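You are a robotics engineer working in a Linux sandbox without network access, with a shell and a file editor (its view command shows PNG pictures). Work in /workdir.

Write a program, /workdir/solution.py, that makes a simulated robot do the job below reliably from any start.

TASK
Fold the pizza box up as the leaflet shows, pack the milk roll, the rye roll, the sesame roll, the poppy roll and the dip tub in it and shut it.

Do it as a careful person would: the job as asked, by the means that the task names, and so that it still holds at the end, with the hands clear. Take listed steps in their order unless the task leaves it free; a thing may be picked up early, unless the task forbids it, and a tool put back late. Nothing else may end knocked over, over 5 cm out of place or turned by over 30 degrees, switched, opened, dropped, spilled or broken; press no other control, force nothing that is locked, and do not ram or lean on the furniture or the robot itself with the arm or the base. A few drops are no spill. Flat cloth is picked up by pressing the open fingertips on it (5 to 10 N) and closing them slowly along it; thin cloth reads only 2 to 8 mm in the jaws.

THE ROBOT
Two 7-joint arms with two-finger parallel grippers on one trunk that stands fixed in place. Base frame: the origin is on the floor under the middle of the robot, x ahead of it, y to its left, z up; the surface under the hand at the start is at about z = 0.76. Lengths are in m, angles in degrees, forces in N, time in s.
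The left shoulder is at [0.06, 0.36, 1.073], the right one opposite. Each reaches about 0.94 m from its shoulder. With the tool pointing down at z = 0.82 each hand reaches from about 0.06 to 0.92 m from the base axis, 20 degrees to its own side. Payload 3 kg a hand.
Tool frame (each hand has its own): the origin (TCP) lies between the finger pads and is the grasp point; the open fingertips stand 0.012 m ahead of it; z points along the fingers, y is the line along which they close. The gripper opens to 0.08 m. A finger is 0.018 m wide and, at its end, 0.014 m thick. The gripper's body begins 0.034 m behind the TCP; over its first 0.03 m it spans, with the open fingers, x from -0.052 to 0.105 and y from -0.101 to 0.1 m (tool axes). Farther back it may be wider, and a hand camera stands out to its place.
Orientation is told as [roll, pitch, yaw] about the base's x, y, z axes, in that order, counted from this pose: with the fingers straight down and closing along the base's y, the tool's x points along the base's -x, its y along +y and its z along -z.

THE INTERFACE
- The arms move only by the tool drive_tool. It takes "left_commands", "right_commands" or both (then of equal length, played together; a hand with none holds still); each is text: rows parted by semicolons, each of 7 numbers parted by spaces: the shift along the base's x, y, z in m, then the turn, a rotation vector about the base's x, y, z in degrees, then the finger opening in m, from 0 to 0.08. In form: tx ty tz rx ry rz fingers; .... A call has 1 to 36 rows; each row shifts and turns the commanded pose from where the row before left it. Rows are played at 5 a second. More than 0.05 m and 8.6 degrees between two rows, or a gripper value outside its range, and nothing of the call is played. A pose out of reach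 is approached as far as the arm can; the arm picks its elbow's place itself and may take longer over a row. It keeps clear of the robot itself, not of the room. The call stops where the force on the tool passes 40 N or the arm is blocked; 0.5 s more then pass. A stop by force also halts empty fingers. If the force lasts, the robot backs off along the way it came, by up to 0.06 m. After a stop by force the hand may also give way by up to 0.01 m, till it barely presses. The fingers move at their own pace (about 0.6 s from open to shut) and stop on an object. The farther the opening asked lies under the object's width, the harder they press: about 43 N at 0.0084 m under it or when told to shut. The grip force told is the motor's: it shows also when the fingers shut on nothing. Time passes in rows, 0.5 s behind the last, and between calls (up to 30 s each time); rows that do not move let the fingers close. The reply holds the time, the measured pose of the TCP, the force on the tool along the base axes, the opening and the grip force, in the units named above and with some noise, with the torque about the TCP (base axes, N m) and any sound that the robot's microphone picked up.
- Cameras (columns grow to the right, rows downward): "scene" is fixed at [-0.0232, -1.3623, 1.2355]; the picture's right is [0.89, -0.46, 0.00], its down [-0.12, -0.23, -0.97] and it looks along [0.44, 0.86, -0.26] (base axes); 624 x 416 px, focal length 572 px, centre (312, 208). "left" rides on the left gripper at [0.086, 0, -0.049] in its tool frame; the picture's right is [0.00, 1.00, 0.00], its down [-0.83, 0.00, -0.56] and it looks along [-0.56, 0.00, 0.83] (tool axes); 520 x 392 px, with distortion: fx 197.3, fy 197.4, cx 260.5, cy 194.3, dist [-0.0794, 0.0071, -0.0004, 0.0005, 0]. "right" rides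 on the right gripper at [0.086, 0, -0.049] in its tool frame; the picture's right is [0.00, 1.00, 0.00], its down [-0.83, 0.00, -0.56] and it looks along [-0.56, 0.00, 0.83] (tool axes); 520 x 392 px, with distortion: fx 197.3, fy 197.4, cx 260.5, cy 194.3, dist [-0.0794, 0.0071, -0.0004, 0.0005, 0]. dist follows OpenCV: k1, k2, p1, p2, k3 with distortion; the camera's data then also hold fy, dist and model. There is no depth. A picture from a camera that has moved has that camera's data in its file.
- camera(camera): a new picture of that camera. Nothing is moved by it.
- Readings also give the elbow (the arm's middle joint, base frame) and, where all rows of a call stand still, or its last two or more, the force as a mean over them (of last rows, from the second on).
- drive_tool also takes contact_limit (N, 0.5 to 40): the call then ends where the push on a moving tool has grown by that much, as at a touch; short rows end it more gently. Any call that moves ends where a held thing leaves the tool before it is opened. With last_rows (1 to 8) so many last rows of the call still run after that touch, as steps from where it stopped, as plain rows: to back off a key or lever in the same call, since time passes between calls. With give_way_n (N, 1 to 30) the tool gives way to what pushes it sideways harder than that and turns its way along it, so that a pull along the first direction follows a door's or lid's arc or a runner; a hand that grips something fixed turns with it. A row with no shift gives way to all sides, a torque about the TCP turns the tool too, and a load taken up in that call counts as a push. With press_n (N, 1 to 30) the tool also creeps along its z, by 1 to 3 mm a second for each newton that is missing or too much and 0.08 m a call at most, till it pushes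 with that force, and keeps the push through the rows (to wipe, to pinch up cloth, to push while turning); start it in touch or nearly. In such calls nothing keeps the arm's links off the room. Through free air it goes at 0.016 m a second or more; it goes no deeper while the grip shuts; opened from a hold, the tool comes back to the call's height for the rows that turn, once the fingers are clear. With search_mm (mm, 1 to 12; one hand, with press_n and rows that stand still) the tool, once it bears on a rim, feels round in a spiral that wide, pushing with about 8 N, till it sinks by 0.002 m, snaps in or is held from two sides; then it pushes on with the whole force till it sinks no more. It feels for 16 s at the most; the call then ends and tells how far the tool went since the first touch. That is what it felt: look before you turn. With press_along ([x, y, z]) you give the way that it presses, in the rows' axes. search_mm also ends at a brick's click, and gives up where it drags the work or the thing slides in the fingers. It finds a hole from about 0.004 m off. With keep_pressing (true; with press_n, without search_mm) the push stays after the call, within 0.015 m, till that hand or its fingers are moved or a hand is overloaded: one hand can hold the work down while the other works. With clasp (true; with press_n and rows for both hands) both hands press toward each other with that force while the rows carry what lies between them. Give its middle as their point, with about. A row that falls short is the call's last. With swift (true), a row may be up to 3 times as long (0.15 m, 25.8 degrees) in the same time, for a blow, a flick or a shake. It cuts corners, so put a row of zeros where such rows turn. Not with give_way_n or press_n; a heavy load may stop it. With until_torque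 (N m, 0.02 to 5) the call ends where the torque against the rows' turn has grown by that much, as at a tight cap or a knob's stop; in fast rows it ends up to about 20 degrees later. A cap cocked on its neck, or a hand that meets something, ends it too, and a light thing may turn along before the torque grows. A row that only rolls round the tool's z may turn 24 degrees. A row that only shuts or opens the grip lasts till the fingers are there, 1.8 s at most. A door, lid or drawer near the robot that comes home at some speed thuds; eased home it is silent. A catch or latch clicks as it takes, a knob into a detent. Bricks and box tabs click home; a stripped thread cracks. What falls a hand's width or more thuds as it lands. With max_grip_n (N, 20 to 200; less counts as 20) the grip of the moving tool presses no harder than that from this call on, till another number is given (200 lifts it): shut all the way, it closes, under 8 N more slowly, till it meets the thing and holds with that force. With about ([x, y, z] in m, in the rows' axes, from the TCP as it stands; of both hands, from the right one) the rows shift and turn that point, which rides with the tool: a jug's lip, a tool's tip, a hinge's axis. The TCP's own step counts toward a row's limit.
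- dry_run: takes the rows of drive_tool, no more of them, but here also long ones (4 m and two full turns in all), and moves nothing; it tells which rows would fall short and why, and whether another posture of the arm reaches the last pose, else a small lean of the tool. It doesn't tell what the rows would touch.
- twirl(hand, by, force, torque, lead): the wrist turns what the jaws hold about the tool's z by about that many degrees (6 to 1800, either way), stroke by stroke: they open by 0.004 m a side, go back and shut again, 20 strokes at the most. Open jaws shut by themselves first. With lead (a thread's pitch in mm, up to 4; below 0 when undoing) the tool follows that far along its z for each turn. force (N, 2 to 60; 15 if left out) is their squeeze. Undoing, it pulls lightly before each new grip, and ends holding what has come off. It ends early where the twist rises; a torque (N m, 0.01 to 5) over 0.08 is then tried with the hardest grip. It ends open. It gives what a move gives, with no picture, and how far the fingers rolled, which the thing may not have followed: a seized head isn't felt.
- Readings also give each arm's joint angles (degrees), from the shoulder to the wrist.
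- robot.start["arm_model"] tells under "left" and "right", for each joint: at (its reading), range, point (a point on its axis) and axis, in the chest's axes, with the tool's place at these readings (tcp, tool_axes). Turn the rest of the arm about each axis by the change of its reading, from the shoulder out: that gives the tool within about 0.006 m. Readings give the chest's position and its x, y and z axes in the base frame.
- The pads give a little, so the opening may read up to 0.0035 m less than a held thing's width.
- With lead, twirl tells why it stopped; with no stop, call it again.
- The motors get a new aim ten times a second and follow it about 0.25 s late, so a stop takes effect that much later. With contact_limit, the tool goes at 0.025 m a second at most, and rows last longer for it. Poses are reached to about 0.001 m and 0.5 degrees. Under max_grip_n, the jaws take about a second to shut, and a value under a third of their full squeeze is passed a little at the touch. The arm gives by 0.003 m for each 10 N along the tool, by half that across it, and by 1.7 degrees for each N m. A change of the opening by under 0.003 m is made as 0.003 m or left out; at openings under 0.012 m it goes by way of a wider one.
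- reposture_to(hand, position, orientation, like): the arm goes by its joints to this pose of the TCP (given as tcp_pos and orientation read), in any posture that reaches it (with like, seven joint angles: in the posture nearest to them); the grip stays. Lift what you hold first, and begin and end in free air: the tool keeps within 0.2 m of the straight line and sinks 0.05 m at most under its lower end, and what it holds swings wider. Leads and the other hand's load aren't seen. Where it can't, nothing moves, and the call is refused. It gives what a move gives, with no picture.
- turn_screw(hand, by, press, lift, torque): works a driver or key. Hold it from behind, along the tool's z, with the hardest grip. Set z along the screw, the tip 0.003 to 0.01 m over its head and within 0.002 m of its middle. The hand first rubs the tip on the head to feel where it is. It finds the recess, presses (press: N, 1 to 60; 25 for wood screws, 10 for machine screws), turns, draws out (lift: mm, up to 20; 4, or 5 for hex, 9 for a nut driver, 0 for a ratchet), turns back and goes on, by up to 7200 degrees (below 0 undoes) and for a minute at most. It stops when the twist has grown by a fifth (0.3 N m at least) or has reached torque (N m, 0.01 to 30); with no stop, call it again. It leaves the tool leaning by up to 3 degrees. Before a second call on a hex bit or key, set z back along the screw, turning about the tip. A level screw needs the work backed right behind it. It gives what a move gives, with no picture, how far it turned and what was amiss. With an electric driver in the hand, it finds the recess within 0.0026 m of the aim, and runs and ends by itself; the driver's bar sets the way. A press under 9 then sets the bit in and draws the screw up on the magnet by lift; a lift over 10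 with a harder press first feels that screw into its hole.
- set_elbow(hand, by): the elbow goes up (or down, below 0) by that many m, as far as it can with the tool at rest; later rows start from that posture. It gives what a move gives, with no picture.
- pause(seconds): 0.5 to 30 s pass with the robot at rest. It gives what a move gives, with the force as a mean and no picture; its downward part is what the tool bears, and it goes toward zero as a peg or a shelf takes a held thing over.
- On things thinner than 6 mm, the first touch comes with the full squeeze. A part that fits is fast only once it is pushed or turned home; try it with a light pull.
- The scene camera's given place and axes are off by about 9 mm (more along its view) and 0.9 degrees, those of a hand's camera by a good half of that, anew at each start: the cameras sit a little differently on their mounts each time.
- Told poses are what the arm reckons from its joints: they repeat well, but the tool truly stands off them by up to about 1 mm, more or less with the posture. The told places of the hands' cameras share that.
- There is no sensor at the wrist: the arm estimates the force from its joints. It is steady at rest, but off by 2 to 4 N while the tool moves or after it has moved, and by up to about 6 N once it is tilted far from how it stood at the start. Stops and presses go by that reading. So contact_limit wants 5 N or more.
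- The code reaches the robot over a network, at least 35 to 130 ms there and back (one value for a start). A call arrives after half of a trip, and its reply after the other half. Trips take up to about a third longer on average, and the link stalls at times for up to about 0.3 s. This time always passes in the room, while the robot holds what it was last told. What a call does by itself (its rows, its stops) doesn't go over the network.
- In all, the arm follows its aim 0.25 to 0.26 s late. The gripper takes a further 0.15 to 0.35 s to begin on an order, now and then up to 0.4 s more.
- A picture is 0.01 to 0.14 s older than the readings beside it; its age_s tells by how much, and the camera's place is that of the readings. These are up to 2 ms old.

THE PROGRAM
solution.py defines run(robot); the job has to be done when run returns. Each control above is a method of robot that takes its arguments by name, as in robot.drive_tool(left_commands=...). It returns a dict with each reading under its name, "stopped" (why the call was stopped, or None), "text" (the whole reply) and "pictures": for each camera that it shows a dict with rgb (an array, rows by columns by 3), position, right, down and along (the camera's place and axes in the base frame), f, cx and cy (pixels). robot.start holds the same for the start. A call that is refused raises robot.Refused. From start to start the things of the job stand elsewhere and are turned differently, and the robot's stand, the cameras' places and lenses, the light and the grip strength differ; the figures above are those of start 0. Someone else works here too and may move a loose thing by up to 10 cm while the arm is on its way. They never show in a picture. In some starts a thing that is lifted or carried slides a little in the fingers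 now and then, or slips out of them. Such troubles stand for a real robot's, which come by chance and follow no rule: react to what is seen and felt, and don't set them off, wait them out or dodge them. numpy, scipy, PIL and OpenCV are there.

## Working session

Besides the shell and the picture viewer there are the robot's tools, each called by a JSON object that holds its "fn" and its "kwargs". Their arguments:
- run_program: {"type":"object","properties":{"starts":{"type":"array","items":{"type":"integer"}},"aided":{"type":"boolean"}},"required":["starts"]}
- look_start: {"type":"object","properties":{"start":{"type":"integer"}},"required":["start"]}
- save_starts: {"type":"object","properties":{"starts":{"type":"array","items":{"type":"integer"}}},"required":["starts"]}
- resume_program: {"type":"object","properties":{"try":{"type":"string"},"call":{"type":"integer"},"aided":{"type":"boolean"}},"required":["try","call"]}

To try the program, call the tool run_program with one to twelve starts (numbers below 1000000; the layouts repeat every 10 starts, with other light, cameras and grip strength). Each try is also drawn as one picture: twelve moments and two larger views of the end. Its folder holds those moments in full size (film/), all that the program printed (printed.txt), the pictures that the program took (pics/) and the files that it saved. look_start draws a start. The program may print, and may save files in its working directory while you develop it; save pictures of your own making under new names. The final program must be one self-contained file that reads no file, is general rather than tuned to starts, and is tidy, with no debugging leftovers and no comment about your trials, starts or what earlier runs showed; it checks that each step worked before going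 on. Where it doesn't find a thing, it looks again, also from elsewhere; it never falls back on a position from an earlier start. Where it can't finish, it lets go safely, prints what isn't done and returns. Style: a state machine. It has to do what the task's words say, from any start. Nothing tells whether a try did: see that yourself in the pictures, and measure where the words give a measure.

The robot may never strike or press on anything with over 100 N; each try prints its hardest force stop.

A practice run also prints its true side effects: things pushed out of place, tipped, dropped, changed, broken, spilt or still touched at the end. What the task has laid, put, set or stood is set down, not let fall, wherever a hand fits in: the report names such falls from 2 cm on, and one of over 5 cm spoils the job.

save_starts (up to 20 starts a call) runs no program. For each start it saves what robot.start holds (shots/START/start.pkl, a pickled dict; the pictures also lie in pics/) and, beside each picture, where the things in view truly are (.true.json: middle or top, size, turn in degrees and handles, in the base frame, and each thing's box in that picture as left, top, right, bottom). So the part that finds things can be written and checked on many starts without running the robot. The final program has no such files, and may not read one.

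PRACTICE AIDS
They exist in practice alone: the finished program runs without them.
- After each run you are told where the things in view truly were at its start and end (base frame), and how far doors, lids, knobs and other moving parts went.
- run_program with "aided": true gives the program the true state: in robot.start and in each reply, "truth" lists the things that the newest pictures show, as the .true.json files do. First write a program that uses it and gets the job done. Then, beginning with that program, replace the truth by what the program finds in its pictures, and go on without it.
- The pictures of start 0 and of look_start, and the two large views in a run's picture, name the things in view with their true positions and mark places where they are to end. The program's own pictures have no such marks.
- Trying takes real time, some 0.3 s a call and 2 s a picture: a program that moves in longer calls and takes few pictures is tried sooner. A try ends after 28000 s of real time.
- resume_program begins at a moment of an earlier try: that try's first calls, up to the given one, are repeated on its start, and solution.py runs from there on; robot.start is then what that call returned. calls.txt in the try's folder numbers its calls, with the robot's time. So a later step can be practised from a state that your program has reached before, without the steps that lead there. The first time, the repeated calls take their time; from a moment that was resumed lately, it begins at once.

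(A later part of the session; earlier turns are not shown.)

{"fn": "run_program", "kwargs": {"starts": [7], "aided": true}}

```text
start 7: the program ran to its end; ended at 75 s after 21 calls; force stops 0; side effects: none; picture: runs/037_start7/film.png
truly, at the start (base frame, m): pizza box middle [0.586, -0.151, 0.761], turned -171.0 degrees; milk roll middle [0.487, 0.222, 0.782], turned -90.0 degrees; pizza box inside top [0.586, -0.153, 0.763], turned -171.0 degrees; rye roll middle [0.487, 0.138, 0.781], turned -65.0 degrees; sesame roll middle [0.573, 0.222, 0.781], turned -40.0 degrees; poppy roll middle [0.573, 0.138, 0.781], turned -15.0 degrees; dip tub middle [0.667, 0.129, 0.773], turned -85.0 degrees; pizza box right side middle [0.47, -0.171, 0.761], turned to 0.0 degrees (shut 90.0, open 0.0); pizza box right back ear middle [0.49, -0.291, 0.761], turned to 0.0 degrees (shut 90.0, open 0.0); pizza box back wall middle [0.606, -0.273, 0.761], turned to -0.0 degrees (shut 90.0, open 0.0); bread board middle [0.53, 0.18, 0.764], turned -90.0 degrees; pizza box right front ear middle [0.45, -0.05, 0.761], turned to -0.0 degrees (shut 90.0, open 0.0); pizza box front wall middle [0.566, -0.03, 0.761], turned to -0.0 degrees (shut 90.0, open 0.0); pizza box left side middle [0.703, -0.132, 0.761], turned to 0.0 degrees (shut 90.0, open 0.0); pizza box wall top middle [0.561, 0.0, 0.761], turned to -0.0 degrees (shut 90.0, open 0.0); pizza box left back ear middle [0.723, -0.253, 0.761], turned to 0.0 degrees (shut 90.0, open 0.0)
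truly, at the end (base frame, m): pizza box middle [0.586, -0.151, 0.761], turned -171.0 degrees; milk roll middle [0.487, 0.222, 0.782], turned -90.0 degrees; pizza box inside top [0.586, -0.153, 0.763], turned -171.0 degrees; rye roll middle [0.487, 0.138, 0.781], turned -65.0 degrees; sesame roll middle [0.573, 0.222, 0.781], turned -40.0 degrees; poppy roll middle [0.573, 0.138, 0.781], turned -15.0 degrees; dip tub middle [0.667, 0.129, 0.773], turned -85.0 degrees; pizza box right front ear middle [0.45, -0.05, 0.761], turned to -0.0 degrees (shut 90.0, open 0.0); pizza box right side middle [0.47, -0.171, 0.761], turned to 0.0 degrees (shut 90.0, open 0.0); pizza box wall top middle [0.561, 0.0, 0.761], turned to -0.0 degrees (shut 90.0, open 0.0); pizza box inner wall middle [0.556, 0.029, 0.761], turned to -0.0 degrees (shut 90.0, open 0.0); pizza box front wall middle [0.566, -0.03, 0.761], turned to -0.0 degrees (shut 90.0, open 0.0); bread board middle [0.53, 0.18, 0.764], turned -90.0 degrees; pizza box right back ear middle [0.49, -0.291, 0.761], turned to 0.0 degrees (shut 90.0, open 0.0); pizza box right lid wing middle [0.52, -0.41, 0.761], turned to 0.0 degrees (shut 90.0, open 0.0); pizza box left front ear middle [0.683, -0.011, 0.761], turned to -0.0 degrees (shut 90.0, open 0.0)
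truly, parts that move: pizza box right side turns from 90 (shut) to 0 (open) degrees: 0 at the start, 0 to 0 on the way, 0 at the end; pizza box right back ear turns from 90 (shut) to 0 (open) degrees: 0 at the start, 0 to 0 on the way, 0 at the end; pizza box back wall turns from 90 (shut) to 0 (open) degrees: -0 at the start, -0 to -0 on the way, -0 at the end; pizza box right front ear turns from 90 (shut) to 0 (open) degrees: -0 at the start, -0 to -0 on the way, -0 at the end; pizza box front wall turns from 90 (shut) to 0 (open) degrees: -0 at the start, -0 to -0 on the way, -0 at the end; pizza box left side turns from 90 (shut) to 0 (open) degrees: 0 at the start, 0 to 0 on the way, 0 at the end; pizza box wall top turns from 90 (shut) to 0 (open) degrees: -0 at the start, -0 to -0 on the way, -0 at the end; pizza box left back ear turns from 90 (shut) to 0 (open) degrees: 0 at the start, 0 to 0 on the way, 0 at the end
a [31.1, -2.4, 20.2, 137.3, 1.3, 45.0, -39.7] [0.1  0.3  1.39]
b [31.3, 10.5, 19.2, 139.9, -6.6, 30.4, -34.2] [0.16 0.27 1.37]
still [31.3, 10.4, 19.2, 140.0, -6.6, 30.3, -34.2] [0.16 0.27 1.37]
wiggle [31.0, 10.7, 19.1, 139.6, -6.8, 30.4, -34.3] [0.16 0.27 1.37]
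wiggle [30.9, 10.7, 19.3, 139.7, -6.8, 30.4, -34.3] [0.16 0.27 1.37]
rep [10, 40, 45, 120, -40, 30, -10] [-9.7, 20.0, 58.2, 138.5, -31.0, 34.7, -16.6] [0.22 0.32 1.36]
wiggle [-9.6, 20.1, 57.8, 138.4, -30.7, 34.4, -17.6] [0.22 0.32 1.36]
rep [10, 50, 50, 110, -60, 30, 0] [-29.6, 34.0, 62.7, 146.9, -61.2, 5.7, -4.3] [0.28 0.4  1.31]
wiggle [-30.6, 35.4, 63.2, 146.6, -60.6, 6.3, -6.2] [0.28 0.4  1.31]
moved [-15.5, 43.8, 60.2, 127.2, -53.1, 22.8, -9.2] [0.32 0.36 1.27]
wiggle [-15.2, 43.6, 59.8, 126.9, -52.8, 22.6, -9.6] [0.32 0.36 1.27]
upright [-4.2, 41.5, 58.8, 116.3, -46.8, 49.8, -8.8] [0.31 0.31 1.28]
wiggle [-3.9, 41.3, 58.3, 116.1, -46.5, 49.5, -9.2] [0.31 0.31 1.28]
back [-20.4, 29.5, 68.5, 137.3, -44.9, 40.0, -7.6] [0.26 0.35 1.33]
elbow -0.05 [-28.0, 46.4, 77.4, 135.0, -61.8, 53.1, 2.3] [0.31 0.4  1.28]
wiggle [-27.8, 46.2, 77.0, 134.7, -61.4, 52.8, 1.7] [0.31 0.4  1.28]
elbow -0.05 [-30.6, 59.6, 81.9, 133.5, -71.4, 63.9, 6.3] [0.34 0.43 1.22]
wiggle [-30.6, 59.2, 81.8, 133.5, -71.1, 63.6, 6.1] [0.34 0.43 1.23]
elbow 0.1 [-22.4, 32.9, 70.4, 136.3, -48.4, 42.7, -5.9] [0.27 0.36 1.32]
wiggle [-22.0, 32.8, 70.1, 136.2, -48.2, 42.7, -5.9] [0.27 0.36 1.32]
```

```bash
cd /workdir; ls; cat mk.sh show.sh; cat dev/lib1.py
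```

```text
dev
mk.sh
pics
runs
shots
show.sh
solution.py
start0
tmp
#!/bin/bash
cd /workdir; cat dev/lib1.py dev/model.py dev/steps*.py dev/${1:-r2}.py > solution.py; python -c "import solution"
#!/bin/bash
# show.sh [n]: printed text of the newest run, without the settled hinges
d=$(ls -d /workdir/runs/*/ | tail -1); cut -c1-230 $d/printed.txt | sed -E 's/ (lbe|rbe|lfe|rfe|ls|rs|fw|wt|iw)=(8[5-9]|9[0-3])\b//g' | head -${1:-15}
import pickle
import numpy as np, cv2
from scipy.spatial.transform import Rotation as Rot

L, R_ = 'left', 'right'
R0 = np.diag([-1.0, 1.0, -1.0])
V = lambda *a: np.array(a, float)
sin = lambda a: np.sin(np.radians(a))
cos = lambda a: np.cos(np.radians(a))
def rpy(r, p, y): return Rot.from_euler('xyz', [r, p, y], degrees=True).as_matrix() @ R0
def rot(axis, deg):
    a = np.array(axis, float); return Rot.from_rotvec(a / np.linalg.norm(a) * np.radians(deg)).as_matrix()

class Frame:
    def __init__(s, x, y, th, z=0.76): s.o = V(x, y, z); s.th = th; s.M = rot((0, 0, 1), th)
    def p(s, v): return s.o + s.M @ np.array(v, float)
    def inv(s, p): return s.M.T @ (np.array(p) - s.o)
    def __repr__(s): return '(%.4f, %.4f, %.1f)' % (s.o[0], s.o[1], s.th)
    def pose(s, at, yaw, lx=0, ly=0, w=None, on=(0, 0, 0)):
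        """the point `on` (tool axes, from the middle of the fingertips) lies at `at`; the hand's top leans lx toward +x, ly toward +y"""
        yaw_ = s.th + yaw
        lean = s.M @ rot((1, 0, 0), -ly) @ rot((0, 1, 0), lx) @ s.M.T
        R = lean @ rpy(0, 0, yaw_)
        return Pose(s.p(at) - R @ (V(*on) + V(0, 0, 0.012)), lean, yaw_, w)

class Pose:
    def __init__(s, p, lean, yaw, w): s.p, s.lean, s.yaw, s.w = np.array(p, float), lean, yaw, w
    @property
    def R(s): return s.lean @ rpy(0, 0, s.yaw)
    def moved(s, d, w=None): return Pose(s.p + np.array(d), s.lean, s.yaw, s.w if w is None else w)
    def toward(s, o, t):
        rv = Rot.from_matrix(o.lean @ s.lean.T).as_rotvec()
        return Pose(s.p + (o.p - s.p) * t, Rot.from_rotvec(rv * t).as_matrix() @ s.lean, s.yaw + (o.yaw - s.yaw) * t, o.w)

class Bot:
    def __init__(s, robot):
        s.r = robot; s.last = robot.start if 'left_tcp_pos' in robot.start else robot.pause(seconds=0.5)
        s.cmd = {}
        for h in (L, R_):
            w = min(0.08, s.last[h + '_gripper_width'])
            s.cmd[h] = s.measured(h, 0.0 if w < 0.002 else w)
    def measured(s, h, w=None):
        R = rpy(*s.last[h + '_orientation']); z = -R[:, 2]; ax = np.cross((0, 0, 1), z); n = np.linalg.norm(ax)
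        lean = rot(ax, np.degrees(np.arctan2(n, z[2]))) if n > 1e-9 else np.eye(3)
        Q = lean.T @ R @ R0; yaw = np.degrees(np.arctan2(Q[1, 0], Q[0, 0]))
        mid = -90 if h == L else 80
        return Pose(s.last[h + '_tcp_pos'], lean, (yaw - mid + 180) % 360 - 180 + mid, s.cmd[h].w if w is None else w)
    def sync(s, h): s.cmd[h] = s.measured(h)
    def force(s, h): return np.array(s.last[h + '_contact_force'])
    def move(s, ways, step=0.04, turn=8, quiet=False, **kw):
        """ways: list of {hand: Pose}"""
        hands = sorted({h for way in ways for h in way}); rows = {h: [] for h in hands}
        for way in ways:
            a = {h: s.cmd[h] for h in hands}; b = {h: way.get(h, a[h]) for h in hands}; n = 1
            for h in hands:
                if b[h].w is None: b[h] = b[h].moved(0, a[h].w)
                ang = abs(b[h].yaw - a[h].yaw) + np.degrees(Rot.from_matrix(b[h].lean @ a[h].lean.T).magnitude())
                n = max(n, int(np.ceil(max(np.linalg.norm(b[h].p - a[h].p) / step, ang / turn) - 1e-6)))
            for h in hands:
                for i in range(1, n + 1):
                    q = a[h].toward(b[h], i / n); c = s.cmd[h]
                    rows[h].append([*(q.p - c.p), *Rot.from_matrix(q.R @ c.R.T).as_rotvec(degrees=True), q.w]); s.cmd[h] = q
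        for i in range(0, len(rows[hands[0]]), 36):
            s.last = s.r.drive_tool(**{h + '_commands': '; '.join(' '.join('%.5f' % x for x in r) for r in v[i:i + 36]) for h, v in rows.items()}, **kw)
            if s.last['stopped']:
                if 'contact_limit' not in kw: print('STOPPED', s.last['stopped'][:130])
                for h in hands: s.sync(h)
                return False
            if 'out of reach' in s.last['text']: raise RuntimeError([l[:300] for l in s.last['text'].split('\n') if 'out of reach' in l])
        for h in hands:
            e = np.linalg.norm(s.measured(h).p - s.cmd[h].p)
            if e > 0.008 and not quiet and 'press_n' not in kw: print('OFF', h, round(e * 1000), s.last[h + '_joint angles'], s.force(h), [l[:200] for l in s.last['text'].split('\n') if 'short' in l or 'clear' in l or 'reach' in l])
        for l in s.last['text'].split('\n'):
            if 'ound' in l or 'hear' in l: print('SOUND', l[:150])
        return True
    def go(s, h, *poses, **kw): return s.move([{h: q} for q in poses], **kw)
    def up(s, h, z, w=None):
        c = s.cmd[h]; return c.moved((0, 0, max(0, z - c.p[2])), w)
    def over(s, h, pose, z=0.88, **kw):
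        """travel at height z to above the pose, and come down to it"""
        top = pose.moved((0, 0, max(0, z - pose.p[2])))
        return s.go(h, s.up(h, z), top, pose, **kw)
    def press(s, h, n, way=(0, 0, -1), k=3500.0, limit=0.03):
        """push on along `way` till the force is about n; the push stays"""
        way = np.array(way, float); gone = 0.0
        for _ in range(8):
            f = -s.force(h) @ way
            if f > n - 2 or gone >= limit: break
            d = min((n - f) / k, 0.005); gone += d
            if not s.go(h, s.cmd[h].moved(way * d), step=0.003, quiet=True): break
        return -s.force(h) @ way
    def hold(s, h, pose, n=24):
        s.over(h, pose.moved((0, 0, 0.012))); s.go(h, pose.moved((0, 0, -0.003)), step=0.004, quiet=True); s.press(h, n, limit=0.012)
    def tidy(s, h, pose):
        """to the pose by the joints, in the plain posture with the elbow up"""
        m = 1 if h == L else -1; az = -m * np.degrees(np.arctan2(pose.p[1] - m * 0.36, pose.p[0] - 0.06))
        e = Rot.from_matrix(pose.R @ R0).as_euler('xyz', degrees=True)
        s.last = s.r.reposture_to(hand=h, position=[float(x) for x in pose.p], orientation=[float(x) for x in e], like=[float(x) for x in (az - 15, 20, 15, 130, 0, 40, az + m * pose.yaw)])
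        s.sync(h); print('tidy', h, s.last[h + '_joint angles'], s.last['stopped'], np.round(s.cmd[h].p - pose.p, 4), round(s.cmd[h].yaw - pose.yaw, 1))
    def release(s, h, dz=0.02):
        s.go(h, s.cmd[h].moved((0, 0, dz + 0.008)), step=0.01, quiet=True); s.sync(h)

def truth(r): return {t['name'].replace('pizza box ', ''): t for t in r.get('truth', [])}
PIV = {'right side': (-.0915, 0), 'left side': (.0915, 0), 'front wall': (0, .0965), 'back wall': (0, -.0965)}
def look(b, tag='', cams=('scene',)):
    T = {}
    for c in cams: T.update(truth(b.r.camera(camera=c)))
    t = T['pizza box']; th = (t['yaw'] % 360) - 180
    A = [(0, 0)] + [PIV[k] for k in PIV if k in T]; B = [t['centre'][:2]] + [T[k]['pivot'][:2] for k in PIV if k in T]
    A, B = np.array(A, float), np.array(B); a, c = A - A.mean(0), B - B.mean(0)
    if len(A) > 2: th = 0.4 * th + 0.6 * np.degrees(np.arctan2((a[:, 0] * c[:, 1] - a[:, 1] * c[:, 0]).sum(), (a * c).sum()))
    o = B.mean(0) - rot((0, 0, 1), th)[:2, :2] @ A.mean(0); F = Frame(o[0], o[1], th)
    b.ang = {**getattr(b, 'ang', {}), **{k: t['now'] for k, t in T.items() if 'now' in t}}
    short = lambda k: ''.join(x[0] for x in k.split()) if ' ' in k else k
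    print(tag, 't%.0f' % b.last['time_s'], F, 'tilt', t['tilt'], ' '.join('%s=%.0f' % (short(k), t['now']) for k, t in T.items() if 'now' in t and abs(t['now']) > 1.5), 'FL', np.round(b.force(L)).astype(int), 'FR', np.round(b.force(R_)).astype(int))
    return F
def joints(b): print('  J', b.last['left_joint angles'], b.last['right_joint angles'])
```

```bash
cd /workdir; cat dev/model.py dev/steps1.py dev/steps2.py dev/steps3.py; cat dev/r2.py
```

```text
# panel: parent, hinge point (along, across the parent), direction away from the hinge, outline (away from, along the hinge)
def _sym(*pts): return list(pts) + [(u, -v) for u, v in pts[::-1]]
CARD = 0.003
PANELS = {}
for s, side in ((-1, 'right'), (1, 'left')):
    PANELS[side + ' side'] = ('base', (0, s * 0.0915), (0, s), _sym((0, 0.093), (0.053, 0.093)))
    for e, end in ((1, 'front'), (-1, 'back')):
        g = -s * e
        PANELS[f'{side} {end} ear'] = (side + ' side', (0, g * 0.093), (0, g), [(u, -g * v) for u, v in ((0, 0.002), (0.058, 0.002), (0.058, 0.040), (0.046, 0.0515), (0, 0.0515))])
PANELS['front wall'] = ('base', (0.0965, 0), (1, 0), _sym((0, 0.089), (0.054, 0.089)))
PANELS['wall top'] = ('front wall', (0.054, 0), (1, 0), _sym((0, 0.089), (0.007, 0.089)))
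PANELS['inner wall'] = ('wall top', (0.007, 0), (1, 0), _sym((0, 0.089), (0.0525, 0.089)))
PANELS['back wall'] = ('base', (-0.0965, 0), (-1, 0), _sym((0, 0.089), (0.053, 0.089)))
PANELS['lid'] = ('back wall', (0.053, 0), (1, 0), _sym((0, 0.088), (0.1835, 0.088)))
PANELS['lid flap'] = ('lid', (0.1835, 0), (1, 0), _sym((0, 0.086), (0.046, 0.072)))
for s, side in ((-1, 'right'), (1, 'left')):
    PANELS[side + ' lid wing'] = ('lid', (0, -s * 0.088), (0, -s), [(u, s * v) for u, v in ((0, 0.004), (0.02, 0.013), (0.036, 0.034), (0.045, 0.065), (0.045, 0.165), (0, 0.18))])

class Panel:
    """o: hinge point; u: away from the hinge; v: along the hinge; n: normal of the inner face"""
    def __init__(s, o, u, v, n, outline): s.o, s.u, s.v, s.n, s.outline = o, u, v, n, np.array(outline, float)
    def at(s, u, v=0, n=0): return s.o + u * s.u + v * s.v + n * s.n
    def covers(s, X):
        q = np.stack([(X - s.o) @ s.u, (X - s.o) @ s.v], -1); a = s.outline; d = np.roll(a, -1, 0) - a
        c = d[:, 0] * (q[:, None, 1] - a[:, 1]) - d[:, 1] * (q[:, None, 0] - a[:, 0])
        return (c >= 0).all(1) | (c <= 0).all(1)
def panels(ang):
    P = {'base': Panel(V(0, 0, CARD / 2), V(0, 1, 0), V(1, 0, 0), V(0, 0, 1), _sym((-0.0965, 0.0915), (0.0965, 0.0915)))}
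    for k, (parent, (a, c), (du, dv), outline) in PANELS.items():
        q = P[parent]; t = ang.get(k, 0.0); u = du * q.u + dv * q.v; v = du * q.v - dv * q.u
        P[k] = Panel(q.at(a, c), cos(t) * u + sin(t) * q.n, v, cos(t) * q.n - sin(t) * u, outline)
    return P
def finger_points(w=0.0, sides=(-1, 1)):
    """points on the fingers' surface, in tool axes from the middle of the fingertips"""
    out = []
    for d in np.linspace(0, 0.046, 47):
        x = np.interp(d, (0, 0.046), (0.009, 0.0105)); y = np.interp(d, (0, 0.036), (0.014, 0.0264))
        for g in sides:
            out += [(a * x, g * (w / 2 + c * y), -d) for a, c in ((-1, 0), (0, 0), (1, 0), (-1, .5), (1, .5), (-1, 1), (-.5, 1), (0, 1), (.5, 1), (1, 1))]
    return np.array(out)
SHUT = finger_points()
def against(F, panel, at, yaw, lx=0, ly=0, gap=0.0, w=0.0, pts=SHUT, way=None):
    """fingertips at `at`, moved along `way` (the panel's outward normal) till the fingers just touch its outer face"""
    way = -panel.n if way is None else np.array(way, float)
    R = Frame(0, 0, 0).pose((0, 0, 0), yaw, lx, ly).R; X = at + pts @ R.T
    t = ((X - panel.o) @ panel.n + CARD / 2) / -(way @ panel.n); inside = panel.covers(X + t[:, None] * way)
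    return F.pose(at + ((t[inside] if inside.any() else t).max() + gap) * way, yaw, lx, ly, w)
def beside(F, panel, u, v, out, dip, yaw, lx=0, ly=0, gap=0.0, w=0.0, pts=SHUT):
    """fingertips `dip` under the panel's free edge at (u, v), moved along `out` till the fingers just touch it"""
    E = panel.at(u, v, -CARD / 2); at = E - V(0, 0, dip); out = np.array(out, float)
    X = at + pts @ Frame(0, 0, 0).pose((0, 0, 0), yaw, lx, ly).R.T; X = X[X[:, 2] < E[2] + 0.0005]
    slope = (panel.u @ out) / max(panel.u[2], 0.05)
    t = ((E - X) @ out - (E[2] - X[:, 2]).clip(0) * slope).max()
    return F.pose(at + (t + gap) * out, yaw, lx, ly, w)

HX, WALL = 0.0915, 0.053
ALL = ('scene', L, R_)
def under(F, y, hinge_x, length, a, lean=45, up=0.014):
    """left finger, leaning toward the robot, under a panel that rises from hinge_x toward -x"""
    d = V(-cos(a), 0, sin(a)); n = V(-sin(a), 0, -cos(a))
    edge = V(hinge_x, y, 0.0015) + length * d + 0.0015 * n
    at = edge - up * (V(-sin(lean), 0, cos(lean)) if a < 90 - lean else d)
    return F.pose(at, -180, lx=-lean, w=0.0, on=(0.009, 0, 0))
def place(b, F, edge):
    W = Frame(edge + 0.052, F.o[1], 0)
    b.move([{L: Frame(0.42, 0.12, 0).pose((0, 0, 0.25), -180, w=0.0), R_: F.pose((0.165, -0.075, 0.2), 180, w=0.08)}])
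    b.go(R_, F.pose((0.165, -0.075, 0.01), 180)); b.go(R_, F.pose((0.165, -0.075, 0.001), 180), step=0.003)
    b.go(R_, F.pose((0.1535, -0.075, 0.001), 180), W.pose((0.1535, -0.075, 0.001), 180), step=0.006)
    b.go(R_, W.pose((0.16, -0.075, 0.002), 180), W.pose((0.16, -0.075, 0.03), 180), step=0.01)
    return look(b, 'placed')
def tilt(b, F):
    b.hold(R_, F.pose((HX + 0.028, -0.035, 0.003), 180, lx=8, w=0.08))
    u = lambda a: under(F, 0.06, HX, 2 * HX + WALL, a)
    b.over(L, u(0).moved(F.M @ V(-0.025, 0, 0))); b.go(L, u(0).moved(F.M @ V(-0.004, 0, 0)), step=0.01)
    b.go(L, *[u(a) for a in np.linspace(0, 62, 16)]); look(b, 'tilted')
    b.go(L, *[u(a) for a in np.linspace(62, 30, 6)])
    b.release(R_); b.go(R_, b.cmd[R_].moved(F.M @ V(0.02, 0, 0.05)))
    b.go(L, *[u(a) for a in np.linspace(30, 0, 12)], u(0).moved(F.M @ V(-0.005, 0, 0)))
    return look(b, 'down')
def side(b, F, h, name, a0, n=29):
    s = -1 if h == L else 1
    def at(a, gap=0.0):
        p = panels({name: a})[name]
        lean = np.interp(a, (90, 140), (45, 25)) if h == L else 20
        if h == R_ and a < 90: return against(F, p, p.at(WALL, 0.06) - V(0, 0, 0.013), 180, lx=lean, gap=gap, way=(1, 0, 0))
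        return against(F, p, p.at(np.interp(a, (90, 140), (0.04, 0.047)), 0.06), s * 180, lx=s * lean, gap=gap)
    b.go(h, at(a0).moved(F.M @ V(s * 0.015, 0, 0.02))); b.go(h, at(a0).moved(F.M @ V(s * 0.015, 0, 0)), step=0.01)
    b.go(h, *[at(a) for a in np.linspace(a0, 146, 26)])
    b.press(h, n, F.M @ V(-s * sin(20), 0, -cos(20))); look(b, name + ' pressed'); joints(b)
    b.go(h, *[at(a) for a in np.linspace(146, 68, 10)], quiet=True); b.go(h, b.up(h, 0.88))
def sides(b, F):
    b.hold(R_, F.pose((0.005, -0.1, 0.003), 180, w=0.08))
    side(b, F, L, 'right side', 0)
    b.go(L, F.pose((-0.1, 0.17, 0.14), -180, w=0.08))
    b.release(R_); b.go(R_, b.up(R_, 0.88), F.pose((0.175, -0.06, 0.11), 180, lx=20, w=0.0))
    F = look(b, 'near done')
    b.hold(L, F.pose((-0.005, 0.1, 0.003), 0, w=0.08))
    side(b, F, R_, 'left side', b.ang['left side'])
    return look(b, 'far done')
def ear(b, F, h, s, e, yaw1, top=160):
    """yaw1: the hand's yaw when the ear lies flat on the side"""
    name = ('right' if s < 0 else 'left') + ' side'; a = b.ang[name]
    C = V(s * (HX + 0.035 * cos(a)), e * 0.093, 0.022); xi, eta = V(-s, 0, 0), V(0, e, 0)
    def at(c, gap=0.0, open_=0.0):
        r = np.interp(c, (0, 120), (0.038, 0.045)); k = -cos(c / 2) * xi + sin(c / 2) * eta
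        w = 2 * (r * cos(c / 2) + 0.0015 * sin(c / 2)); t = r * sin(c / 2) - 0.0015 * cos(c / 2)
        return F.pose(C - k * (t - 0.009 - gap), yaw1 - s * e * (90 - c / 2), w=min(0.08, w + open_))
    b.over(h, at(-30, 0.012))
    b.go(h, *[at(c) for c in np.linspace(-30, top, 26)], at(top), at(top)); look(b, 'ear over', ('scene', h))
    b.go(h, *[at(c, 0, 0.008) for c in np.linspace(top, 80, 8)], at(75, 0.005, 0.02), at(75, 0.005, 0.02)); b.go(h, b.up(h, 0.88)); look(b, 'ear rel', ('scene', h))
def ears(b, F):
    ear(b, F, R_, 1, -1, 90); ear(b, F, R_, -1, -1, 90)
    b.release(L); b.go(L, b.up(L, 0.88), F.pose((-0.05, 0.17, 0.12), -90, w=0.0))
    F = look(b, 'back ears')
    b.hold(R_, F.pose((0, -0.112, 0.003), 180, w=0.08))
    ear(b, F, L, 1, 1, -90); ear(b, F, L, -1, 1, -90)
    return look(b, 'front ears', ALL)

def nudge(b, F, h, s, y):
    p = lambda d: F.pose((s * (HX + CARD / 2 + 0.009 + d), y, 0.04), -180 if h == L else 180, w=0.0)
    b.over(h, p(0.016)); b.go(h, p(-0.003), p(0.006), step=0.004); b.go(h, b.up(h, 0.88))
def front_up(b, F, top=90):
    def at(a, gap=0.0):
        p = panels({'front wall': a, 'wall top': 0.06 * a, 'inner wall': 0.05 * a})['inner wall']
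        return against(F, p, p.at(0.02, -0.075), -180, lx=-45, gap=gap)
    b.over(L, at(0, 0.005).moved(F.M @ V(-0.035, 0, 0))); b.go(L, at(0, 0.003), step=0.01)
    b.go(L, *[at(a) for a in np.linspace(0, top, 20)]); look(b, 'front top', ('scene', L))
    b.go(L, *[at(a) for a in np.linspace(top, 28, 10)]); b.go(L, b.cmd[L].moved(F.M @ V(-0.04, 0, 0.0)), b.up(L, 0.95).moved(F.M @ V(-0.04, 0, 0.0)))
    return look(b, 'front rel', ALL)
def roll(b, F, a0, X=0.0, W=0.04):
    def corner(pt, y, ly=0, w=W):
        """the corner of the inner finger's tip that lies y from its pad, at pt"""
        return F.pose(pt, -180, ly=ly, w=w, on=(0, w / 2 + y, 0))
    def chain(a, f): return panels({'front wall': a, 'wall top': 0.52 * f, 'inner wall': 0.48 * f})['inner wall']
    def rise(a, f, gap=0.0):
        p = chain(a, f); ly = np.interp(a + f, (60, 120), (22, 0))
        q = Frame(0, 0, 0, 0).pose(p.at(0.0525, X) - V(0, 0, np.interp(a, (30, 90), (0.02, 0.009))), -180, ly=ly, on=(0, W / 2 + 0.014, 0))
        return against(F, p, q.p + q.R @ V(0, 0, 0.012), -180, ly=ly, gap=gap, w=W, pts=finger_points(W, (1,)), way=(0, 1, 0))
    b.over(L, rise(a0, 0, 0.015), z=0.92)
    b.go(L, *[rise(a, 0.12 * (a - a0)) for a in np.linspace(a0, 90, 14)])
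    over = lambda a, f: corner(chain(a, f).at(0.044, X, -CARD / 2), 0.014)
    down = lambda a, f: corner(chain(a, f).at(0.030, X, -CARD / 2), 0.0)
    b.go(L, rise(90, 14), rise(90, 22), *[over(90, f) for f in np.linspace(30, 60, 6)], *[over(a, f) for a, f in np.linspace((90, 60), (88, 90), 6)], *[down(88, f) for f in np.linspace(90, 112, 5)]); look(b, 'f112', ALL)
    jaws = lambda w, z, y=None: F.pose((X, 0.099 - w / 2 if y is None else y, z), -180, w=w)
    b.go(L, b.cmd[L].moved((0, 0, -0.022)), jaws(0.033, 0.0285), jaws(0.033, 0.0285), jaws(0.033, 0.016), step=0.003)
    b.go(L, jaws(0.026, 0.016), jaws(0.026, 0.016), jaws(0.02, 0.016), jaws(0.02, 0.016), *[jaws(0.0, 0.016, y) for y in (0.090, 0.092, 0.093, 0.093)])
    look(b, 'shut w %.4f' % b.last['left_gripper_width'], ALL)
    seat(b, F)
    b.go(L, b.up(L, 0.92)); return look(b, 'away', ALL)
def seat(b, F):
    rock = lambda ly, w=0.0: F.pose((0, 0.093, 0.036), -180, ly=ly, w=w, on=(0, 0, -0.02))
    for k in range(3):
        b.go(L, rock(10), rock(10), turn=3); look(b, 'lean 10', (L,))
        for ly in (5, 2, 0, -3, -6):
            b.go(L, rock(ly), turn=0.7); done = 'click' in b.last['text']; look(b, 'lean %d' % ly, (L,))
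            if done: break
        b.go(L, rock(0, 0.016), rock(0, 0.016), rock(0, 0.016)); look(b, 'opened', (L,))
        b.go(L, rock(0, 0.016).moved((0, 0, -0.005)), step=0.003); done |= 'click' in b.last['text']; b.press(L, 20, limit=0.01); look(b, 'pressed', (L,))
        b.go(L, rock(0, 0.016))
        if done: break
        b.go(L, rock(0), rock(0), rock(0))

LID = -0.1495
def grip_side(b, F, y=-0.03):
    q = lambda w: F.pose((HX, y, 0.022), 90, w=w)
    b.over(R_, q(0.03)); b.go(R_, q(0.0), q(0.0), q(0.0)); print('grip', b.last['right_gripper_width'])
def carry(b, F, G, y=-0.03):
    def at(t):
        k = min(1, 1.5 * t) if G.o[0] > F.o[0] else max(0, 1.5 * t - 0.5)
        return Frame(*(F.o + k * (G.o - F.o))[:2], F.th + t * (G.th - F.th)).pose((HX, y, 0.0225), 90, w=0.0)
    b.go(R_, *[at(t) for t in np.linspace(0, 1, 25)]); joints(b)
    q = b.cmd[R_].moved(0, 0.03); b.go(R_, q, q, q, b.up(R_, 0.88, 0.03))
    return look(b, 'carried', ALL)
def hold_lid(b, F, h):
    s = 1 if h == R_ else -1
    b.hold(h, F.pose((s * 0.05, LID - 0.058, 0.003), 180 if h == R_ else 0, w=0.08))
def wing(b, F, h, top=168):
    s = 1 if h == R_ else -1; name = ('left' if s > 0 else 'right') + ' lid wing'; yaw = 180 if h == R_ else 0
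    def at(a, v, gap=0.0):
        p = panels({name: a})[name]; sv = np.sign(p.outline[:, 1].sum()); k = np.interp(a, (50, 80), (15, 0))
        lean = np.interp(a, (130, 170), (28, 22))
        if a < 90: return beside(F, p, 0.045, sv * v, (s, 0, 0), 0.010, yaw - s * k, lx=s * lean, ly=-lean * sin(k), gap=gap)
        return against(F, p, p.at(0.036, sv * v), yaw, lx=s * lean, gap=gap)
    b.go(h, b.up(h, 0.92)); b.tidy(h, F.pose((s * 0.15, -0.3, 0.15), yaw, w=0.0)); b.over(h, at(0, 0.15, 0.012)); joints(b)
    b.go(h, at(0, 0.15, 0.002), *[at(a, 0.15) for a in np.linspace(0, 80, 14)], step=0.005); look(b, 'wing 80', ('scene', h))
    b.go(h, at(45, 0.15, 0.004), at(45, 0.09, 0.004))
    b.go(h, *[at(a, 0.09) for a in np.linspace(45, top, 22)]); look(b, 'wing top', ('scene', h)); joints(b)
    b.press(h, 20); look(b, 'wing pressed', ('scene', h))
    b.go(h, *[at(a, 0.09) for a in np.linspace(top, 80, 10)], quiet=True); look(b, 'wing rel', ('scene', h))
    b.go(h, b.up(h, 0.9), F.pose((s * 0.15, -0.22, 0.15), yaw)); joints(b)
def flap(b, F, top=95):
    def at(a, gap=0.0):
        p = panels({'lid flap': a})['lid flap']; x = -0.04 * np.sign(p.v[0])
        return against(F, p, p.at(0.034, x), -90, ly=-45, gap=gap)
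    b.go(L, b.up(L, 0.92)); b.tidy(L, F.pose((-0.12, -0.38, 0.15), -90, w=0.0)); b.over(L, at(0).moved(F.M @ V(0, -0.025, 0))); joints(b); b.go(L, at(0, 0.002), step=0.01)
    b.go(L, *[at(a) for a in np.linspace(0, top, 18)]); look(b, 'flap top', ALL)
    b.go(L, *[at(a) for a in np.linspace(top, 30, 8)]); b.go(L, b.cmd[L].moved(F.M @ V(0, -0.02, 0)))
    return look(b, 'flap rel', ALL)
def raise_lid(b, F, fl):
    def at(a, gap=0.0):
        p = panels({'back wall': a, 'lid': 0.15 * a})['lid']; x = -0.04 * np.sign(p.v[0]); lean = np.interp(a, (30, 80), (45, 25))
        return against(F, p, p.at(0.168, x), -90, ly=-lean, gap=gap)
    b.over(L, at(0).moved(F.M @ V(0, -0.06, 0))); b.go(L, at(0, 0.004), step=0.01); joints(b)
    for a0, a1 in ((0, 30), (30, 60), (60, 90)):
        b.go(L, *[at(a) for a in np.linspace(a0, a1, 8)]); look(b, 'lid %d' % a1, ALL); joints(b)
    b.go(L, *[at(a) for a in np.linspace(90, 25, 12)]); b.go(L, b.cmd[L].moved(F.M @ V(0, -0.05, 0)), b.up(L, 1.05).moved(F.M @ V(0, -0.05, 0)))
    return look(b, 'lid rel', ALL)

def run(robot):
    b = Bot(robot)
    W = Frame(0, 0, 0)
    J = lambda t: print(t, b.last['left_joint angles'], np.round(b.last['left_elbow'], 2))
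    def rep(pose, like):
        e = Rot.from_matrix(pose.R @ R0).as_euler('xyz', degrees=True)
        try: b.last = robot.reposture_to(hand=L, position=[float(x) for x in pose.p], orientation=[float(x) for x in e], like=like); b.sync(L); J('rep %s' % like)
        except robot.Refused as x: print('refused', str(x)[:200])
    b.go(R_, W.pose((0.45, -0.5, 0.3), 0))
    P = lambda x, y, ly=0, lx=0: W.pose((x, y, 0.1), -90, lx=lx, ly=ly)
    b.go(L, P(0.365, -0.02).moved((0, 0, 0.1))); J('a'); b.go(L, P(0.365, -0.02)); J('b')
    b.go(L, *[P(0.365, -0.02)] * 20); J('still')
    for k in range(2): b.go(L, *[P(0.365, -0.02), P(0.368, -0.02)] * 15); J('wiggle')
    rep(P(0.365, -0.02), [10, 40, 45, 120, -40, 30, -10]); b.go(L, *[P(0.365, -0.02), P(0.368, -0.02)] * 15); J('wiggle')
    rep(P(0.365, -0.02, 28), [10, 50, 50, 110, -60, 30, 0]); b.go(L, *[P(0.365, -0.02, 28), P(0.368, -0.02, 28)] * 15); J('wiggle')
    b.go(L, P(0.425, -0.1, 22)); J('moved'); b.go(L, *[P(0.425, -0.1, 22), P(0.428, -0.1, 22)] * 15); J('wiggle')
    b.go(L, P(0.425, -0.1)); J('upright'); b.go(L, *[P(0.425, -0.1), P(0.428, -0.1)] * 15); J('wiggle')
    b.go(L, P(0.365, -0.02)); J('back')
    for by in (-0.05, -0.05, 0.1):
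        b.last = robot.set_elbow(hand=L, by=by); J('elbow %g' % by)
        b.go(L, *[P(0.365, -0.02), P(0.368, -0.02)] * 10); J('wiggle')
```

View /workdir/start0/pics/000_scene.png

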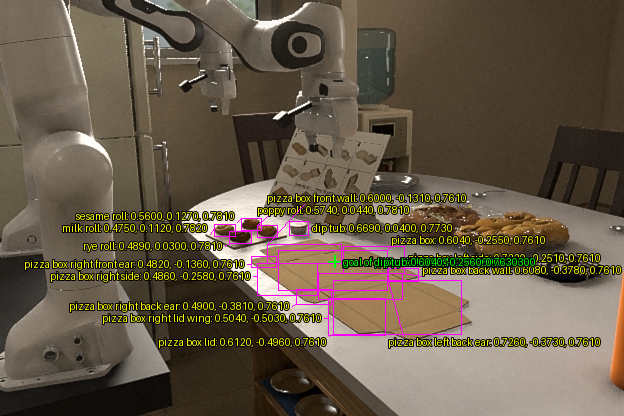

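```bash
cd /workdir; ls runs | tail -8; ls runs/*034*; ls runs/*034*/film; ls tmp | head -80; tail -30 runs/*034*/calls.txt | cut -c1-150
```

```text
030_start7
031_start7
032_start7
033_start7
034_start7
035_start7
036_start7
037_start7
calls.txt
film
film.png
pics
printed.txt
solution.py
00_206s.png
01_218s.png
02_236s.png
03_249s.png
04_257s.png
05_271s.png
06_281s.png
07_287s.png
08_290s.png
09_293s.png
10_301s.png
11_303s.png
a.png
b.png
c.png
k0.py
k1.py
184 271.4 s camera
185 271.6 s camera
186 273.9 s drive_tool
187 280.8 s drive_tool
188 280.9 s camera
189 281.0 s camera
190 282.0 s drive_tool
191 282.8 s drive_tool
192 283.6 s drive_tool
193 283.6 s camera
194 283.8 s camera
195 286.5 s drive_tool
196 286.6 s camera
197 286.7 s camera
198 289.9 s drive_tool
199 290.0 s camera
200 290.1 s camera
201 293.3 s drive_tool
202 293.4 s camera
203 293.5 s camera
204 296.7 s drive_tool
205 296.8 s camera
206 296.9 s camera
207 297.9 s drive_tool
208 299.1 s drive_tool
209 301.2 s drive_tool
210 301.3 s camera
211 301.4 s camera
212 301.5 s camera
213 303.0 s drive_tool
```

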